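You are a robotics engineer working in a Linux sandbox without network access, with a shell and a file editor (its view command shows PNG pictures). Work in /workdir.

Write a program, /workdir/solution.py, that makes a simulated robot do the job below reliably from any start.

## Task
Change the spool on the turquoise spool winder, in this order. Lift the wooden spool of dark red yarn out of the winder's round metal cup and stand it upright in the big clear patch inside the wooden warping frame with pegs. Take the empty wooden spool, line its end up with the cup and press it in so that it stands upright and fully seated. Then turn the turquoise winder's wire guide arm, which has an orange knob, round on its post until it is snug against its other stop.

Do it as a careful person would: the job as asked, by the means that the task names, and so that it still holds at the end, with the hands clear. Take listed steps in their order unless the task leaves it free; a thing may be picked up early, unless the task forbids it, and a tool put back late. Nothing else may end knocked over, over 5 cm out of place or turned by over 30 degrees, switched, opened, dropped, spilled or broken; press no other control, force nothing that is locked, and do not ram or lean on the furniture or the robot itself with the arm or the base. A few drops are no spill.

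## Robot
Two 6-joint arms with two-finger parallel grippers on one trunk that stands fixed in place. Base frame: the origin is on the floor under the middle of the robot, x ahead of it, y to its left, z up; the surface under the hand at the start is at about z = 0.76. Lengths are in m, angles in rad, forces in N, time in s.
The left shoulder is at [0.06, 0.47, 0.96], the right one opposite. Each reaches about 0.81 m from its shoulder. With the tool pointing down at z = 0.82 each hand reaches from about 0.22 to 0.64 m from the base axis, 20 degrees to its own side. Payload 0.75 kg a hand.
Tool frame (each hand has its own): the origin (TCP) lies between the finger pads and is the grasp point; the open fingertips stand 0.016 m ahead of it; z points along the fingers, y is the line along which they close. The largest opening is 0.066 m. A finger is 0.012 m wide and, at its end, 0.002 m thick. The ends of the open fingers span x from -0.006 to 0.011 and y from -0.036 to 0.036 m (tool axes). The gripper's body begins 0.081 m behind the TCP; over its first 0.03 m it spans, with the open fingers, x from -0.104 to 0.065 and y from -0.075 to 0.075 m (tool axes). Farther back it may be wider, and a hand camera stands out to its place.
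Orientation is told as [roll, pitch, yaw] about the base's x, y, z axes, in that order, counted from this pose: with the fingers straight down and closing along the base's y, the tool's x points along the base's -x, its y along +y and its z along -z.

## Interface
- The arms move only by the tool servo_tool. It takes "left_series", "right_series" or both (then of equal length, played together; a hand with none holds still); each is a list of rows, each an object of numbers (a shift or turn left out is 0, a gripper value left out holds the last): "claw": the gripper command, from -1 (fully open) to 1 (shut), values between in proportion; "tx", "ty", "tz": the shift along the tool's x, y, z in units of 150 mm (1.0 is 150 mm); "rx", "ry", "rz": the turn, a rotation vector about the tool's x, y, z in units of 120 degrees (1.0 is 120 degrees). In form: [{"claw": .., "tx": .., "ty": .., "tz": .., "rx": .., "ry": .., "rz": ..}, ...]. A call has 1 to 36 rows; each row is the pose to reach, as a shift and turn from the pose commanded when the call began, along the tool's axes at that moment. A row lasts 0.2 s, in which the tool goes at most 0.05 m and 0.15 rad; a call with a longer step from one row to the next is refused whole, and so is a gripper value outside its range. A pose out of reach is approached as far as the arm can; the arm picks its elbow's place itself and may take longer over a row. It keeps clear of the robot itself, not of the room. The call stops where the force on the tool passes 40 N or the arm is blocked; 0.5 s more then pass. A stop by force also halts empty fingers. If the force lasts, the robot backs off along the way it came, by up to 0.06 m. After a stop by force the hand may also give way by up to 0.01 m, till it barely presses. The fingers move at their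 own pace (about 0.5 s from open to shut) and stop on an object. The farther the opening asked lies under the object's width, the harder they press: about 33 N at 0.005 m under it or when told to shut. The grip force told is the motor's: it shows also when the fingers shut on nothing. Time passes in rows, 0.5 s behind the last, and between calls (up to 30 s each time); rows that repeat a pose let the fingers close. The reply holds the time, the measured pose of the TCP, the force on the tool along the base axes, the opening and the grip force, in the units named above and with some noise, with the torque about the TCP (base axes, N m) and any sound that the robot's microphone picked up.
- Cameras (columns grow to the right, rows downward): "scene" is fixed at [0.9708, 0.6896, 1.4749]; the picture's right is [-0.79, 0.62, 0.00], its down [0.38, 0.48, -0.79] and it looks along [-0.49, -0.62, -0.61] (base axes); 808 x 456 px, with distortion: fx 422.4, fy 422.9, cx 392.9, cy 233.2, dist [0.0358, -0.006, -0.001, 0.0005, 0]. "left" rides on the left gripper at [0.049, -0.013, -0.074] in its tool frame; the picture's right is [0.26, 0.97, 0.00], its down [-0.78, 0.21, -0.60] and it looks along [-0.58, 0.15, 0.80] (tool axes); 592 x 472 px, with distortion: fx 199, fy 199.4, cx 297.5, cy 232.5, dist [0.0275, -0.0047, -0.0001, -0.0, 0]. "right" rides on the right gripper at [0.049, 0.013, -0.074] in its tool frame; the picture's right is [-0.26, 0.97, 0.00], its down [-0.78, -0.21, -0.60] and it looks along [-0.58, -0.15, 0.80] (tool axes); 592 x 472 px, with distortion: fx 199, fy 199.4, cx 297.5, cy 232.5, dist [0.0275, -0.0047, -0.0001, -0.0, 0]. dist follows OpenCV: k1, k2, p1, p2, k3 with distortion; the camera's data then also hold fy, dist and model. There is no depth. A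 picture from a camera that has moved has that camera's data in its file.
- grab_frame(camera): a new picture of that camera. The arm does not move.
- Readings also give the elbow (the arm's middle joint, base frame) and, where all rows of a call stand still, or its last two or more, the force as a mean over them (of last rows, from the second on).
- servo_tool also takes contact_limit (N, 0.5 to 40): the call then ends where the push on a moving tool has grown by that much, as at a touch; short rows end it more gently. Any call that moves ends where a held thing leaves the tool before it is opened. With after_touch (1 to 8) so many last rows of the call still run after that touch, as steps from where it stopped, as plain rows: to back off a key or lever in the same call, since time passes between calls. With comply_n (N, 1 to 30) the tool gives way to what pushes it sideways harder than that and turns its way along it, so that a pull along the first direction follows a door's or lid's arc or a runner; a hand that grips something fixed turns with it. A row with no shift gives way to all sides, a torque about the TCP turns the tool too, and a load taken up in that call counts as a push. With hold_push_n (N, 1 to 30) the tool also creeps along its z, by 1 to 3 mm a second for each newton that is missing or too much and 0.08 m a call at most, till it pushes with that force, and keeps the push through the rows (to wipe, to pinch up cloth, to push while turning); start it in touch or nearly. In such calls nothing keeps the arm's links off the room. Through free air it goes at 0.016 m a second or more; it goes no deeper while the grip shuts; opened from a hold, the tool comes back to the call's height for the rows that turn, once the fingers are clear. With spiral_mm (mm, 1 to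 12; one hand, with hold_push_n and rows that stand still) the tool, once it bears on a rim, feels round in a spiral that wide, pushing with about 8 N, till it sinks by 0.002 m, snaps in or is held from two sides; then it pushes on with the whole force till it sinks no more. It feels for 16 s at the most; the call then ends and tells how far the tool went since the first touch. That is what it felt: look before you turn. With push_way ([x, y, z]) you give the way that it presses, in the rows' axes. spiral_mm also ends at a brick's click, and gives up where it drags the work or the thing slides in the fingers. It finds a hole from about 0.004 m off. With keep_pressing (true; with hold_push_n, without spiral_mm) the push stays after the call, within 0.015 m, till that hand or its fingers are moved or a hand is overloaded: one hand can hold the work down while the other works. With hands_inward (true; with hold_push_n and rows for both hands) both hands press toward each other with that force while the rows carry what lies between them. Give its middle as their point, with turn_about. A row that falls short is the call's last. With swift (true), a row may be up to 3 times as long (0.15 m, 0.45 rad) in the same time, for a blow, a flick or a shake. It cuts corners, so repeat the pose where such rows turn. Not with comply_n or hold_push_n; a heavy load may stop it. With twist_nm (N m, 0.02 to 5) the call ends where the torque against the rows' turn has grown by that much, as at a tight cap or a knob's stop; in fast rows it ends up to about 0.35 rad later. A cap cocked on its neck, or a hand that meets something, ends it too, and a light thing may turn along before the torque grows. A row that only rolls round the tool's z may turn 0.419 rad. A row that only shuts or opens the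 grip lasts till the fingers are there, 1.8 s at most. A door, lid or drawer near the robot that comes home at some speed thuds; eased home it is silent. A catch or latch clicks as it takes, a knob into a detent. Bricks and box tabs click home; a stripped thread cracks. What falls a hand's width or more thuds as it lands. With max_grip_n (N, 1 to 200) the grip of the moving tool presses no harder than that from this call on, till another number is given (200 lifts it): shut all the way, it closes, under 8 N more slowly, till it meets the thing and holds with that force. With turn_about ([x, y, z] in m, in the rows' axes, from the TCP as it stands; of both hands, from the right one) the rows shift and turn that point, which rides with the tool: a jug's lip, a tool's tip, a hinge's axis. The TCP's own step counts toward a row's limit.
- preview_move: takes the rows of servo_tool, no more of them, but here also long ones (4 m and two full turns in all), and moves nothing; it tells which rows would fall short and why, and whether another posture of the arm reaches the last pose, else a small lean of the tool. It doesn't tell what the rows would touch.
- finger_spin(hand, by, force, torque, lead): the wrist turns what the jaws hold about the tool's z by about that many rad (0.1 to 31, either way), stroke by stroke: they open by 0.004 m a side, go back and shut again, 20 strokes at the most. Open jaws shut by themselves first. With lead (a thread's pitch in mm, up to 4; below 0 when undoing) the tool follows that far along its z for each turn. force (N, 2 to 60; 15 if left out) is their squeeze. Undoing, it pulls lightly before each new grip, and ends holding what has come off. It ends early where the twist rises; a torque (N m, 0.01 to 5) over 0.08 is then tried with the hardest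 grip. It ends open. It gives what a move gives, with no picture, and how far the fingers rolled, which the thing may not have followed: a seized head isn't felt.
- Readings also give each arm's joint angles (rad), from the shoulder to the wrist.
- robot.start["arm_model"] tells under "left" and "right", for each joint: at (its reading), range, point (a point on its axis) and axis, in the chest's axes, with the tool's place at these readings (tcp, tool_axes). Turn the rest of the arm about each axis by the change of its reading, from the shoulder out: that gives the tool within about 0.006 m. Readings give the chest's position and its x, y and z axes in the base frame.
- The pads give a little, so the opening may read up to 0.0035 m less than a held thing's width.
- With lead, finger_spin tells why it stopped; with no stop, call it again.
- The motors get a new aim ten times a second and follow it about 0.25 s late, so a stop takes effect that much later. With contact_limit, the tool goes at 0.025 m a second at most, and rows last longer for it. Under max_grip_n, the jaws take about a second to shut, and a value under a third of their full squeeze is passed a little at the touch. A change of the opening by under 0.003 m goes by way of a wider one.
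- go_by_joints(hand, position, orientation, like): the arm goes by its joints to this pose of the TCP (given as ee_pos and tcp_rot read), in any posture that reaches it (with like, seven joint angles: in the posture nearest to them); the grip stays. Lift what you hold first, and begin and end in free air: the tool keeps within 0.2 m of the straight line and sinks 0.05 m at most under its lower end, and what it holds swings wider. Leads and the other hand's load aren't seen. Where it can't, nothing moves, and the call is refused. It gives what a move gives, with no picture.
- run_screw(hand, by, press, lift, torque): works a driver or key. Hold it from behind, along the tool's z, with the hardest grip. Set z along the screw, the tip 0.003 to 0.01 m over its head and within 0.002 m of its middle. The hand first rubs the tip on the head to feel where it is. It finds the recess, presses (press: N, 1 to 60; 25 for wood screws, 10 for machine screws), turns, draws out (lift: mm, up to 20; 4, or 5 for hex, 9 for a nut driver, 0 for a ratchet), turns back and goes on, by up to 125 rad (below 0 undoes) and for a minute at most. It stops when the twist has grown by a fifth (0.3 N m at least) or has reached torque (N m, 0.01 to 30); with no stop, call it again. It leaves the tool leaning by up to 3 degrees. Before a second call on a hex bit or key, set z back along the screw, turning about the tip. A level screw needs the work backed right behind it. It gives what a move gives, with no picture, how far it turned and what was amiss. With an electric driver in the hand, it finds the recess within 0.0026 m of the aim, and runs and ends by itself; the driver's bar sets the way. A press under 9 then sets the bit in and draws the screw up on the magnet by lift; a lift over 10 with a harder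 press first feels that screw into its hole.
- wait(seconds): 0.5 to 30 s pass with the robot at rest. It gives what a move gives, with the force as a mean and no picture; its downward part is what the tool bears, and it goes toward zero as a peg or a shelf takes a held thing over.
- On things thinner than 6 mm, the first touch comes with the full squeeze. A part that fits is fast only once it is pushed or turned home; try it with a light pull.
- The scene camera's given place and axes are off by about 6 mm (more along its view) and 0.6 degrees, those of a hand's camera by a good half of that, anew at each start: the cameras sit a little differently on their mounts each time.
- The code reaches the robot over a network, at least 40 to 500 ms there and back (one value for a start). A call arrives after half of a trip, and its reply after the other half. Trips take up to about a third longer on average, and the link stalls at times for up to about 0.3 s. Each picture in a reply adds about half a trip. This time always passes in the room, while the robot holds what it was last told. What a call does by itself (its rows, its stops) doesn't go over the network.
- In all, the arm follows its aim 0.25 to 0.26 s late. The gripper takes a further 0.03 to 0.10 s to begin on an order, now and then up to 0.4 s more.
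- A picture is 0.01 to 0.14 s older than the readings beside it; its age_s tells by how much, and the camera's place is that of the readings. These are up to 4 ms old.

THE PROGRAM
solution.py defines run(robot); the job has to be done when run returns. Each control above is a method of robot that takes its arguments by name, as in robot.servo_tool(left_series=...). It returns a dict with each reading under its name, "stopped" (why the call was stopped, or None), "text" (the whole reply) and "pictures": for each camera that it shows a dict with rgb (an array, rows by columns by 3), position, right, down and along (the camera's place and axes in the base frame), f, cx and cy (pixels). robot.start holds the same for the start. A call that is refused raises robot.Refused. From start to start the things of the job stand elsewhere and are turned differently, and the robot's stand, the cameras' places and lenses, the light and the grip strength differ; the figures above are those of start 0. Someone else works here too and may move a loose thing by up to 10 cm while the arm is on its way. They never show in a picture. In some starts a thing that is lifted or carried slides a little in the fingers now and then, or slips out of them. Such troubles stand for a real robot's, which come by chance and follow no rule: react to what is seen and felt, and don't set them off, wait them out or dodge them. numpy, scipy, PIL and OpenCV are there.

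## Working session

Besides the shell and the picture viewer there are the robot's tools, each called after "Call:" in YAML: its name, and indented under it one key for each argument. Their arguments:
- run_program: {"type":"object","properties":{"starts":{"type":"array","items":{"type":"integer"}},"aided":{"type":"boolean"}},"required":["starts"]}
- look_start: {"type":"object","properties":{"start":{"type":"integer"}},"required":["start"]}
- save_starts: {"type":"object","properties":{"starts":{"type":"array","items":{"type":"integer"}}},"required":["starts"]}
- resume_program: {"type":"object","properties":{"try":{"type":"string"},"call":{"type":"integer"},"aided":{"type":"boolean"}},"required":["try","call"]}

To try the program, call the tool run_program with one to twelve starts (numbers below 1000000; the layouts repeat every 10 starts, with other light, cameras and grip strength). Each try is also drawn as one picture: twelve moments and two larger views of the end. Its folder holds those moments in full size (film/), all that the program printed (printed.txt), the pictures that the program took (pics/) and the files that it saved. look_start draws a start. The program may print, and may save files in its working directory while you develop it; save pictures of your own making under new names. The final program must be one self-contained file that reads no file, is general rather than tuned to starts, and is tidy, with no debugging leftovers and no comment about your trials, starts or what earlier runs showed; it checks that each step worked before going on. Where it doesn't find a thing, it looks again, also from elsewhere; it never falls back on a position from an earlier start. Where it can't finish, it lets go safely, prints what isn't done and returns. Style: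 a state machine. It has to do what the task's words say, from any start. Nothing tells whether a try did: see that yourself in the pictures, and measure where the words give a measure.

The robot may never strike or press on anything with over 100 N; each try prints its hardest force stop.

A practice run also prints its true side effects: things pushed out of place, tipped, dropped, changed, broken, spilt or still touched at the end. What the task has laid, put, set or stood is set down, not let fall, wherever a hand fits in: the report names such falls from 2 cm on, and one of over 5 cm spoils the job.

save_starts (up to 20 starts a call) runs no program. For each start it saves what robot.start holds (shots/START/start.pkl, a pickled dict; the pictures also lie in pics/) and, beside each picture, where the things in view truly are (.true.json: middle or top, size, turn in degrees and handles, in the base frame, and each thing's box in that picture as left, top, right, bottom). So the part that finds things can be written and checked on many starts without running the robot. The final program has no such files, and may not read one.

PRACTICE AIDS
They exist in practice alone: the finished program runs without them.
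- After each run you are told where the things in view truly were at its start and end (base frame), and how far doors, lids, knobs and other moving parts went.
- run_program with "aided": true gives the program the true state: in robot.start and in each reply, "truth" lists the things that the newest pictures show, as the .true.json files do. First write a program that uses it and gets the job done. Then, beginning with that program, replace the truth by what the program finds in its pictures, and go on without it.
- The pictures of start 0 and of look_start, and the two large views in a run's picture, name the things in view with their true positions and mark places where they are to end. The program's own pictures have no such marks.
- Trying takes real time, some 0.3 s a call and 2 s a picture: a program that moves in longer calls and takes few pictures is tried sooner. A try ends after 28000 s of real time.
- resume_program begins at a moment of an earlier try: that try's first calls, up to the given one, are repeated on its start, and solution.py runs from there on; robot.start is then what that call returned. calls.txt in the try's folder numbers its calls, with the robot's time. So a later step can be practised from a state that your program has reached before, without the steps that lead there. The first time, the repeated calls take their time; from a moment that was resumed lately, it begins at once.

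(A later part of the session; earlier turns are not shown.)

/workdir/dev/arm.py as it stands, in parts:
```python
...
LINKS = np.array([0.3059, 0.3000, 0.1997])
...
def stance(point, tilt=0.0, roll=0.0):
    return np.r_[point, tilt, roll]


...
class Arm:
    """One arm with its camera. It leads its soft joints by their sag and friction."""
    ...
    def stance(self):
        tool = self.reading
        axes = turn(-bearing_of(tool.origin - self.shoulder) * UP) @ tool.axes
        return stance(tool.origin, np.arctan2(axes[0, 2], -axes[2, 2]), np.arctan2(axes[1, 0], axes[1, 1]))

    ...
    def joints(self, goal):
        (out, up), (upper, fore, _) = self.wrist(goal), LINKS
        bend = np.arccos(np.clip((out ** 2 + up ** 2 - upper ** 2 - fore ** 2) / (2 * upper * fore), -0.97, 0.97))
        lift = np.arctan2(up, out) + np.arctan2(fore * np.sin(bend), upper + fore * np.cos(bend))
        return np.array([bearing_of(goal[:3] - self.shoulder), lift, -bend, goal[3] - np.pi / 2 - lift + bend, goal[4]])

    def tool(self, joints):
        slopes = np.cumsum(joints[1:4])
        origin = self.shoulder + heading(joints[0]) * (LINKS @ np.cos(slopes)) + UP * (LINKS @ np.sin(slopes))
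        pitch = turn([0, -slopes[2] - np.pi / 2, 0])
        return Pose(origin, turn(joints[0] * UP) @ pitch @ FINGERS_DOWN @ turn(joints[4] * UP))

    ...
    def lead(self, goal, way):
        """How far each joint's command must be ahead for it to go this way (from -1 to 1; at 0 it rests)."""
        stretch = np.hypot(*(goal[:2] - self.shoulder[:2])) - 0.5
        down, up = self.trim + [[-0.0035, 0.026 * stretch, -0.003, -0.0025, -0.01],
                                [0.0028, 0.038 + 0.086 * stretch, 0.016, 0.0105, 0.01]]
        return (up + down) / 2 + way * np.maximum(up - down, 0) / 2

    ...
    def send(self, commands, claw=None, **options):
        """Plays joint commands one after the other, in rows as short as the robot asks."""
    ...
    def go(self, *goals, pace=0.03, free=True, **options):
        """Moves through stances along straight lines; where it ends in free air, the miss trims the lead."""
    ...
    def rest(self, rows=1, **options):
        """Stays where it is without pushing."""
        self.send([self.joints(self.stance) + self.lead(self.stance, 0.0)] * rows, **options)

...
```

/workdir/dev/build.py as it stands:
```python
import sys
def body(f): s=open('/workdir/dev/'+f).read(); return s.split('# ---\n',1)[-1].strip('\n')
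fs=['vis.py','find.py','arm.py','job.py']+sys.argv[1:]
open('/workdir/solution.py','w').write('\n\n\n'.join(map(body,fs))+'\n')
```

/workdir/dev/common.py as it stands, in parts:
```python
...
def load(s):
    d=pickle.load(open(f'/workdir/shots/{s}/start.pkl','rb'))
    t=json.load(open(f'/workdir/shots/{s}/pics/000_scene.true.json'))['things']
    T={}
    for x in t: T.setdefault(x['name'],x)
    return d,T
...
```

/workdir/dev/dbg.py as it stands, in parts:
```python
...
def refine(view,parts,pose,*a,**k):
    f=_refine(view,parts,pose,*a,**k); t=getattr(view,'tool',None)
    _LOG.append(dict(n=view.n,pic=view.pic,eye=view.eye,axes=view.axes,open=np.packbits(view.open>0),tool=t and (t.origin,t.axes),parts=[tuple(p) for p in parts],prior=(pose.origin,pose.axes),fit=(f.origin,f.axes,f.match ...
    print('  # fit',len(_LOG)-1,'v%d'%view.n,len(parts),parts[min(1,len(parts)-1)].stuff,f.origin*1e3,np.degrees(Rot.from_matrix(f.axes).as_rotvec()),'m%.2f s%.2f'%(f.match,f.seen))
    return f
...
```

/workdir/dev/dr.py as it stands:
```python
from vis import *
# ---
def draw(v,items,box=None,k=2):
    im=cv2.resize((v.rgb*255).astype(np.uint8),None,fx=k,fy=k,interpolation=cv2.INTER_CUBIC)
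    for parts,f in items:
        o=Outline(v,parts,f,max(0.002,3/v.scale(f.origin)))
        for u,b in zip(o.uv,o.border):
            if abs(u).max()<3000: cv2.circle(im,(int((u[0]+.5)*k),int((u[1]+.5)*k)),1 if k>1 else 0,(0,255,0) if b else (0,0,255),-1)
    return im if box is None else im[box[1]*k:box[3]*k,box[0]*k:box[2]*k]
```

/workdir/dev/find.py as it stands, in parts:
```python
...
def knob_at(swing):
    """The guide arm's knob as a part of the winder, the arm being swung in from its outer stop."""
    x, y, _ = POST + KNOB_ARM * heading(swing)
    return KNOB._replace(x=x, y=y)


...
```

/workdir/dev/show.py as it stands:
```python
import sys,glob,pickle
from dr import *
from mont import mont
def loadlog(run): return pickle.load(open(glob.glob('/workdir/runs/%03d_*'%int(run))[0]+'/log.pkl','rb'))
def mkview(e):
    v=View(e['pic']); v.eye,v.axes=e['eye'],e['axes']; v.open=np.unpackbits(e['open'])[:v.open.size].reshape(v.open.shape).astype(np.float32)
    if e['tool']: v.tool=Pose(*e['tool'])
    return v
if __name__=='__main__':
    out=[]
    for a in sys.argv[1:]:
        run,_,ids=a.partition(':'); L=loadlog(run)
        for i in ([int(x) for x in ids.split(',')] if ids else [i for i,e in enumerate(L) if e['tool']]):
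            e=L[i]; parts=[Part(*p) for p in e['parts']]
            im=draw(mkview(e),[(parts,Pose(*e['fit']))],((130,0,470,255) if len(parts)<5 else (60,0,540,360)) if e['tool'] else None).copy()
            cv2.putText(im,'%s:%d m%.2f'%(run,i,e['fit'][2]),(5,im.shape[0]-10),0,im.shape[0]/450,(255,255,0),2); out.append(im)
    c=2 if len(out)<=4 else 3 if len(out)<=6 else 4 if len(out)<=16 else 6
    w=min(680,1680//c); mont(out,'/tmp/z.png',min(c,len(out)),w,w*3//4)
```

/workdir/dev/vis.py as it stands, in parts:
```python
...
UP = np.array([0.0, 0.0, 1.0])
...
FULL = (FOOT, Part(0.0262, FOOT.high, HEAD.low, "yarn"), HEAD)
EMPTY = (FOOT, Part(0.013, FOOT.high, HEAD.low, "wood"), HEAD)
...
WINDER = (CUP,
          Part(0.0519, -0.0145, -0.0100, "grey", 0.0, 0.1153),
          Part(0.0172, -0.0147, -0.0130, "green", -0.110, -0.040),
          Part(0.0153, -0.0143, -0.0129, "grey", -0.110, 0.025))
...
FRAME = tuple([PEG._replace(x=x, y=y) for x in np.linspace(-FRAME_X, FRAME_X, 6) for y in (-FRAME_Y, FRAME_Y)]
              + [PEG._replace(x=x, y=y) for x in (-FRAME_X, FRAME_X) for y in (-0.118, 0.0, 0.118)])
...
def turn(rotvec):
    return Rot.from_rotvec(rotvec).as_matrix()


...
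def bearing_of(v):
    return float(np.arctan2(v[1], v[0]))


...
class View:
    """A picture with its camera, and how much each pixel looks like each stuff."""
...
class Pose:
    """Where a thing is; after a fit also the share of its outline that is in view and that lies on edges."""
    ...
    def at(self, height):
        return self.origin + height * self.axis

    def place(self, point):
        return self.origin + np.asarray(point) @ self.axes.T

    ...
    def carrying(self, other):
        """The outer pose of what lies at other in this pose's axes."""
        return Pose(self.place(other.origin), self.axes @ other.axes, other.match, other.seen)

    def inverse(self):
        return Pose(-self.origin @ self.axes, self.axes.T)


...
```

```bash
cd /workdir/dev; export OMP_NUM_THREADS=1; cat > t8.py <<'E'
from show import *
from find import *
from arm import *
from common import load
from scipy.optimize import least_squares
np.set_printoptions(precision=1,suppress=True,linewidth=220)
d,T=load(0)
class R: 
    start=d
    def grab_frame(s,camera): return d
arm=Arm(R(),'left'); W=WINDER+(knob_at(0.),)
def q6(read):
    w=read.origin-LINKS[2]*read.axes[:,2]; yaw=bearing_of(w-arm.shoulder)
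    q=arm.joints(stance(w-LINKS[2]*UP)); fore=arm.tool(np.r_[q[:3],0,0]).axes
    a,b,c=Rot.from_matrix(fore.T@read.axes).as_euler('ZYZ')
    if abs(a)>np.pi/2: a,b,c=a-np.pi*np.sign(a),-b,c-np.pi*np.sign(c)
    return np.r_[q[:3],a,-b,c]
def fk6(q):
    f=arm.tool(np.r_[q[:3],0,0]); ax=f.axes@Rot.from_euler('ZYZ',[q[3],-q[4],q[5]]).as_matrix()
    return Pose(f.at(-LINKS[2])+LINKS[2]*ax[:,2],ax)
obs=[]; cup=np.array([.48,-.08,.836]); emp=np.array([.391,.205,.76]); fr=cup+[.371,.28,-.076]
for run,ids in ((4,(2,3,4,5,6,15,16,17,20,24)),(6,(2,3,4,5,6,14,15,16,31))):
    L=loadlog(run)
    for i in ids:
        e=L[i]; v=View(e['pic']); read=Pose(v.eye,Rot.from_matrix(v.axes.T).as_matrix()).carrying(arm.mount.inverse()); n=len(e['parts'])
        parts=W if (run,i) in((4,20),(4,24)) else FRAME if n==18 else EMPTY if n==3 else (EMPTY if i==31 else FULL)+W
        v=mkview(e); f=refine(v,parts,refine(v,parts,Pose(*e['fit'])))
        obs.append(dict(id=(run,i),q=q6(read),v=v,parts=parts,true=fr if n==18 else emp if n==3 else cup,rel=Pose(v.eye,v.axes.T).inverse().carrying(f)))
def cam(x,q):
    a=np.cumsum(q[[1,2,4]]); c=np.cos(a); g=np.array([0,x[12]*(c[0]*.55+c[1]*.33+c[2]*.12),x[13]*(c[1]*.73+c[2]*.27),0,x[14]*c[2],0])
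    return fk6(q+x[:6]+g).carrying(Pose(arm.mount.origin+[.0003,.0021,.0025]+x[9:12],turn(x[6:9])@arm.mount.axes))
def res1(x,o):
    p=cam(x,o['q']).carrying(o['rel']); r=Rot.from_matrix(p.axes).as_rotvec() if o['parts'] is not EMPTY else np.cross(UP,p.axis)
    k=np.array([-.2,.15,.1]) if o['parts'] is FRAME else np.array([0,0,.05])
    return np.r_[(p.place(k)-k-o['true'])*1e3,np.degrees(r)*2]
for flex in (1e-5,0.03):
  x=np.zeros(15)
  for it in range(3):
    sd=np.r_[[.03]*3,[.08]*3,[.006]*3,[.0005]*3,[flex]*3]
    x=least_squares(lambda x:np.r_[np.concatenate([res1(x,o) for o in obs]),x/sd],x,loss='soft_l1',x_scale=sd).x
    for o in obs:
        c=cam(x,o['q']); o['v'].eye,o['v'].axes=c.origin,c.axes.T; o['rel']=c.inverse().carrying(refine(o['v'],o['parts'],Pose(o['true']),first=0.004))
  print(np.degrees(x[:9]),x[9:12]*1e3,np.degrees(x[12:]),np.std([res1(x,o) for o in obs],0))
for o in obs: print(o['id'],len(o['parts']),np.degrees(o['q']).round(),res1(x,o)*[1,1,1,.5,.5,.5],'m%.2f'%o['rel'].match)
E
python3 t8.py | sed 's/  */ /g'
```

```text
[ 0.7 0.5 -0.3 -3.6 1. -4.4 -0.1 -0.4 -0.1] [ 0.2 0.1 -2.8] [-0. -0. 0.] [0.8 1.4 1.4 1.4 1.9 1.1]
[ 0.7 1.7 -1.1 -3.6 1.2 -4.4 -0.1 -0.1 -0.1] [ 0.2 0.1 -0.2] [-0.9 0.2 0.1] [0.9 1.4 0.9 1.5 1.8 1.2]
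(4, 2) 8 [-53. 57. -62. -0. -55. -0.] [ 0.7 0.5 0.4 0.2 -0.3 0.1] m0.89
(4, 3) 18 [-13. 69. -77. 4. -48. 2.] [-1.1 -4.5 0.8 0. 0.2 0.1] m0.59
(4, 4) 8 [-54. 57. -73. 9. -26. -3.] [ 0.5 -0.1 0.1 -0.2 -0.5 -0.1] m0.92
(4, 5) 8 [-53. 44. -60. 2. -24. 7.] [ 0.4 -1.3 0.1 -0.5 -0.6 0.2] m0.95
(4, 6) 8 [-54. 35. -49. 6. -27. 1.] [ 0.8 -1.4 0.1 -0.8 -1.2 -0. ] m0.78
(4, 15) 3 [ -38. 96. -137. 7. -1. 1.] [-0.2 -0.1 0.2 -0.1 -0.2 0. ] m0.82
(4, 16) 3 [ -38. 96. -137. 6. -2. 3.] [ 0.1 -0.1 0.5 -0.2 -0.4 0. ] m0.81
(4, 17) 3 [ -38. 84. -133. -0. 7. 9.] [-1.2 0.3 0.3 0.5 0.9 -0. ] m0.82
(4, 20) 5 [-60. 81. -91. 17. -26. -6.] [ 2.4 0.6 -2. -1.5 2.8 -2.4] m0.81
(4, 24) 5 [-52. 90. -99. 5. -24. 2.] [-0.1 1. -2.9 -2.6 1.3 -1.2] m0.93
(6, 2) 8 [-53. 57. -62. 0. -55. -0.] [ 1. 0.5 0. 0.3 -0.2 0. ] m0.77
(6, 3) 18 [-13. 67. -67. 0. -65. -0.] [-1.4 -3.6 0.2 0.1 0.3 0.3] m0.61
(6, 4) 8 [-53. 56. -72. 0. -25. 2.] [ 0.1 -0.1 -0.5 -0.1 -0.4 -0.1] m0.83
(6, 5) 8 [-54. 44. -60. -0. -23. 9.] [ 0.6 -1.7 -0.3 -0.5 -0.6 -0.1] m0.84
(6, 6) 8 [-53. 34. -48. -0. -26. 10.] [ 0.9 -2.1 -1.3 0.2 0.2 -0.2] m0.69
(6, 14) 3 [ -42. 97. -139. -1. 1. 10.] [ 0.2 0.3 0.1 -0.2 -0.5 0. ] m0.76
(6, 15) 3 [ -40. 77. -132. -1. 13. 9.] [-0.7 0.4 1.1 -0.1 0. 0. ] m0.67
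(6, 16) 3 [ -40. 67. -125. -1. 17. 8.] [-0.2 -0.4 0.1 0.8 1.6 -0. ] m0.80
(6, 31) 8 [-53. 53. -60. 0. -38. 3.] [ 0. -0.4 0.5 0.6 0.7 -0.3] m0.69
```

```bash
cd /workdir/dev; cat > ex.py <<'E'
# ---
import pickle
def run(robot):
    left,right=Arm(robot,'left'),Arm(robot,'right'); A=[]
    right.go(stance([0.29,-0.52,1.1]))
    home=stance([0.47,-0.08,0.99],0.87,0.1); rng=np.random.default_rng(0)
    for name,band,rows,dwell in (('a',[.85,.97,.72,.75,.9],1,2),('b',[.85,.97,.72,.75,.9],4,1),('c',[.85,.97,.72,.75,.9],4,0),('d',[1,1,1,1,1],4,0),('e',[.7,.9,.55,.55,.7],4,2)):
        left.go(home,free=False)
        for k in range(32):
            g=home+stance(UP*(0.0,0.0,-0.004,-0.012)[k%4]); path=np.linspace(left.stance,g,rows+1); q=np.array([left.joints(s) for s in path])
            way=np.clip((q[-1]-q[0])/0.001,-1,1); l=left.lead(g,way*band)
            left.send(list(q[1:]+l)+[q[-1]+l]*dwell+[q[-1]+left.lead(g,0.)]); A.append((name,k%4,q[-1]-q[0],left.joints(left.stance)-q[-1],left.stance-g))
    for k in range(8):
        q=left.joints(left.stance); s=left.stance; left.reply=robot.wait(seconds=1.0); A.append(('w',0,0*q,left.joints(left.stance)-q,left.stance-s))
    for k in range(8):
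        q=left.joints(left.stance); s=left.stance; left.rest(3); A.append(('r',0,0*q,left.joints(left.stance)-q,left.stance-s))
    pickle.dump(A,open('ex.pkl','wb'))
E
python3 build.py ex.py dbg.py; cat > t7.py <<'E'
from arm import *
import pickle,glob
np.set_printoptions(precision=1,suppress=True,linewidth=220)
W=turn(-0.93*UP)
for f in sorted(glob.glob('../runs/008_*/ex.pkl')):
    A=pickle.load(open(f,'rb'))
    for n in 'abcdewr':
        r=[a for a in A if a[0]==n]; dq=np.array([a[2] for a in r]); e=np.array([a[3] for a in r]); c=np.array([a[4] for a in r]); p=c[:,:3]@W; p[:,0]+=0.1*c[:,3]
        print(n,'over',np.array([np.mean((e[:,j]*np.sign(dq[:,j]))[np.abs(dq[:,j])>=(0.001 if n<'r' else 0)]) for j in range(5)])*1e3,'mean',e.mean(0)*1e3,'rms',np.sqrt((e**2).mean(0))*1e3,'foot rms',np.sqrt((p**2).mean(0))*1e3,'max',np.abs(p).max(0)*1e3)
E
```

```text
(no output)
```

Call:
run_program:
  starts: [0,3]
  aided: true

```text
start 0: the program ran to its end; ended at 349 s after 186 calls; force stops 0; side effects: none; picture: runs/008_start0/film.png
truly, at the start (base frame, m): full spool middle [0.48, -0.08, 0.887], turned -90.0 degrees; space inside the warping board top [0.75, 0.32, 0.76], turned -90.0 degrees; empty spool middle [0.391, 0.205, 0.811], turned -180.0 degrees; spool winder chuck top [0.48, -0.08, 0.836], turned -90.0 degrees; spool winder guide arm middle [0.455, -0.185, 0.89], turned to 0.0 degrees (shut 0.0, open 75.0); spool winder run key middle [0.37, -0.12, 0.824], slid to -0.0 (shut 0.0, open 0.002); counter zero key middle [0.37, -0.055, 0.824], slid to -0.0 (shut 0.0, open 0.002); spool winder chuck middle [0.48, -0.08, 0.835], turned to -0.0 degrees (shut 0.0, open 360.0); spool winder middle [0.44, -0.05, 0.808],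 turned -90.0 degrees
truly, at the end (base frame, m): full spool middle [0.48, -0.08, 0.887], turned -90.0 degrees; space inside the warping board top [0.75, 0.32, 0.76], turned -90.0 degrees; empty spool middle [0.391, 0.205, 0.811], turned -180.0 degrees; spool winder chuck top [0.48, -0.08, 0.836], turned -90.0 degrees; spool winder guide arm middle [0.455, -0.185, 0.89], turned to 0.0 degrees (shut 0.0, open 75.0); spool winder chuck middle [0.48, -0.08, 0.835], turned to -0.0 degrees (shut 0.0, open 360.0); counter zero key middle [0.37, -0.055, 0.824], slid to -0.0 (shut 0.0, open 0.002); spool winder middle [0.44, -0.05, 0.808], turned -90.0 degrees; spool winder run key middle [0.37, -0.12, 0.824], slid to -0.0 (shut 0.0, open 0.002); spool winder cord middle [0.479, -0.358, 0.769]; taut yarn hank middle [0.626, 0.2, 0.813], turned -90.0 degrees; yarn cone middle [0.836, 0.079, 0.847], turned -90.0 degrees; spool winder plug middle [0.623, -0.42, 0.78], turned -88.0 degrees
truly, parts that move: spool winder guide arm turns from 0 (shut) to 75 (open) degrees: 0 at the start, 0 to 0 on the way, 0 at the end; spool winder run key slides from 0 (shut) to 2 (open) mm: -0 at the start, -0 to -0 on the way, -0 at the end; counter zero key slides from 0 (shut) to 2 (open) mm: -0 at the start, -0 to -0 on the way, -0 at the end; spool winder chuck turns from 0 (shut) to 360 (open) degrees: -0 at the start, -0 to -0 on the way, -0 at the end

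start 3: the program ran to its end; ended at 322 s after 186 calls; force stops 0; side effects: none; picture: runs/008_start3/film.png
truly, at the start (base frame, m): full spool middle [0.43, -0.08, 0.887], turned -90.0 degrees; space inside the warping board top [0.7, 0.32, 0.76], turned -90.0 degrees; empty spool middle [0.385, 0.16, 0.811], turned 101.0 degrees; spool winder chuck top [0.43, -0.08, 0.836], turned -90.0 degrees; spool winder guide arm middle [0.405, -0.185, 0.89], turned to 0.0 degrees (shut 0.0, open 75.0); spool winder run key middle [0.32, -0.12, 0.824], slid to -0.0 (shut 0.0, open 0.002); counter zero key middle [0.32, -0.055, 0.824], slid to -0.0 (shut 0.0, open 0.002); spool winder chuck middle [0.43, -0.08, 0.835], turned to -0.0 degrees (shut 0.0, open 360.0); spool winder middle [0.39, -0.05, 0.808], turned -90.0 degrees; spool winder cord middle [0.429, -0.358, 0.769]; taut yarn hank middle [0.576, 0.2, 0.813], turned -90.0 degrees
truly, at the end (base frame, m): full spool middle [0.43, -0.08, 0.887], turned -90.0 degrees; space inside the warping board top [0.7, 0.32, 0.76], turned -90.0 degrees; empty spool middle [0.385, 0.16, 0.811], turned 101.0 degrees; spool winder chuck top [0.43, -0.08, 0.836], turned -90.0 degrees; spool winder guide arm middle [0.405, -0.185, 0.89], turned to 0.0 degrees (shut 0.0, open 75.0); spool winder chuck middle [0.43, -0.08, 0.835], turned to -0.0 degrees (shut 0.0, open 360.0); spool winder middle [0.39, -0.05, 0.808], turned -90.0 degrees; counter zero key middle [0.32, -0.055, 0.824], slid to -0.0 (shut 0.0, open 0.002); spool winder run key middle [0.32, -0.12, 0.824], slid to -0.0 (shut 0.0, open 0.002); taut yarn hank middle [0.576, 0.2, 0.813], turned -90.0 degrees; spool winder cord middle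 [0.429, -0.358, 0.769]; yarn cone middle [0.786, 0.079, 0.847], turned -90.0 degrees; spool winder plug middle [0.573, -0.42, 0.78], turned -88.0 degrees
truly, parts that move: spool winder guide arm turns from 0 (shut) to 75 (open) degrees: 0 at the start, 0 to 0 on the way, 0 at the end; spool winder run key slides from 0 (shut) to 2 (open) mm: -0 at the start, -0 to -0 on the way, -0 at the end; counter zero key slides from 0 (shut) to 2 (open) mm: -0 at the start, -0 to -0 on the way, -0 at the end; spool winder chuck turns from 0 (shut) to 360 (open) degrees: -0 at the start, -0 to -0 on the way, -0 at the end
```

```bash
cd /workdir/dev; python3 t7.py | sed 's/  */ /g'
```

```text
a over [0.1 0.6 0.6 1.1 1.7] mean [-0.4 -0.1 -0.7 0.8 -0.5] rms [1. 1.9 4.1 3.7 2.8] foot rms [0.5 0.7 0.9] max [1. 1.6 2.5]
b over [0.4 0.2 0.1 0.1 1.4] mean [-0.3 -0.3 -1.1 1.7 -0.2] rms [1.1 1.7 2.9 3.3 2.8] foot rms [0.6 0.8 0.8] max [1.2 1.7 2. ]
c over [-0.2 -0.5 -0.8 -1. 1.7] mean [-0.3 0.2 -1.9 1.9 -0.2] rms [0.9 1.2 3.9 3.7 2.8] foot rms [0.6 0.6 1.4] max [1.9 1.9 3. ]
d over [0.6 0.7 0.4 0.1 0.7] mean [-0.1 -0.5 -1.3 1.5 0.8] rms [0.7 1.4 3.2 3.1 2.7] foot rms [0.7 0.5 1.3] max [1.4 1.3 3. ]
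e over [ 0.3 -1.1 -0.1 0.6 1.1] mean [-0.2 0.8 -1.7 1. 0.2] rms [0.9 2.2 3.6 2.7 2.8] foot rms [0.7 0.6 1.4] max [1.4 1.3 3. ]
w over [0. 0. 0. 0. 0.] mean [-0. 0.3 -0.2 0.3 -0.1] rms [0.2 0.4 0.7 1.2 0.2] foot rms [0.1 0.1 0.2] max [0.3 0.3 0.3]
r over [0. 0. 0. 0. 0.] mean [ 0. 0. 0.7 -0.4 -0. ] rms [0.1 0.7 2. 2.6 0.2] foot rms [0.2 0. 0.3] max [0.3 0.1 0.4]
a over [-0.6 0.8 1.1 2.8 1.9] mean [ 0.3 0. -0.8 1.9 0.7] rms [1.2 3. 5.5 4.6 2.8] foot rms [0.9 0.8 1.5] max [2.7 2.2 4. ]
b over [ 0.3 -0.2 1.3 0.4 1.4] mean [-0.5 0. -2.1 2.7 0.2] rms [1.1 1.8 4.5 3.9 2.2] foot rms [0.7 0.8 1.3] max [2.1 2.1 2.8]
c over [-0.1 -0. -0.6 -0.9 1.7] mean [-0.2 0.3 -2.3 2.1 -0.1] rms [0.8 1.9 5.1 4.5 2.8] foot rms [0.7 0.6 1.4] max [1.5 1.5 3.1]
d over [-0.1 0. 0.9 -0.1 1.7] mean [-0.4 -0.2 -1.8 2.2 0.2] rms [0.9 1.7 5. 5.1 2.6] foot rms [0.7 0.6 1.6] max [1.9 1.4 3.5]
e over [ 0.5 -0.8 0.1 0.1 0.6] mean [-0.1 -0.1 -1.5 1.6 0.8] rms [0.8 2. 3.8 4.2 2.2] foot rms [0.6 0.5 1.2] max [1.2 1.5 3.4]
w over [0. 0. 0. 0. 0.] mean [-0.1 0.2 0.6 -0.3 -0.1] rms [0.2 0.7 1.6 1.7 0.2] foot rms [0.2 0.1 0.4] max [0.3 0.3 0.6]
r over [0. 0. 0. 0. 0.] mean [ 0. 0.2 0.4 -0.3 0.2] rms [0.2 0.5 1.1 1.4 0.6] foot rms [0.1 0.2 0.3] max [0.2 0.4 0.5]
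```

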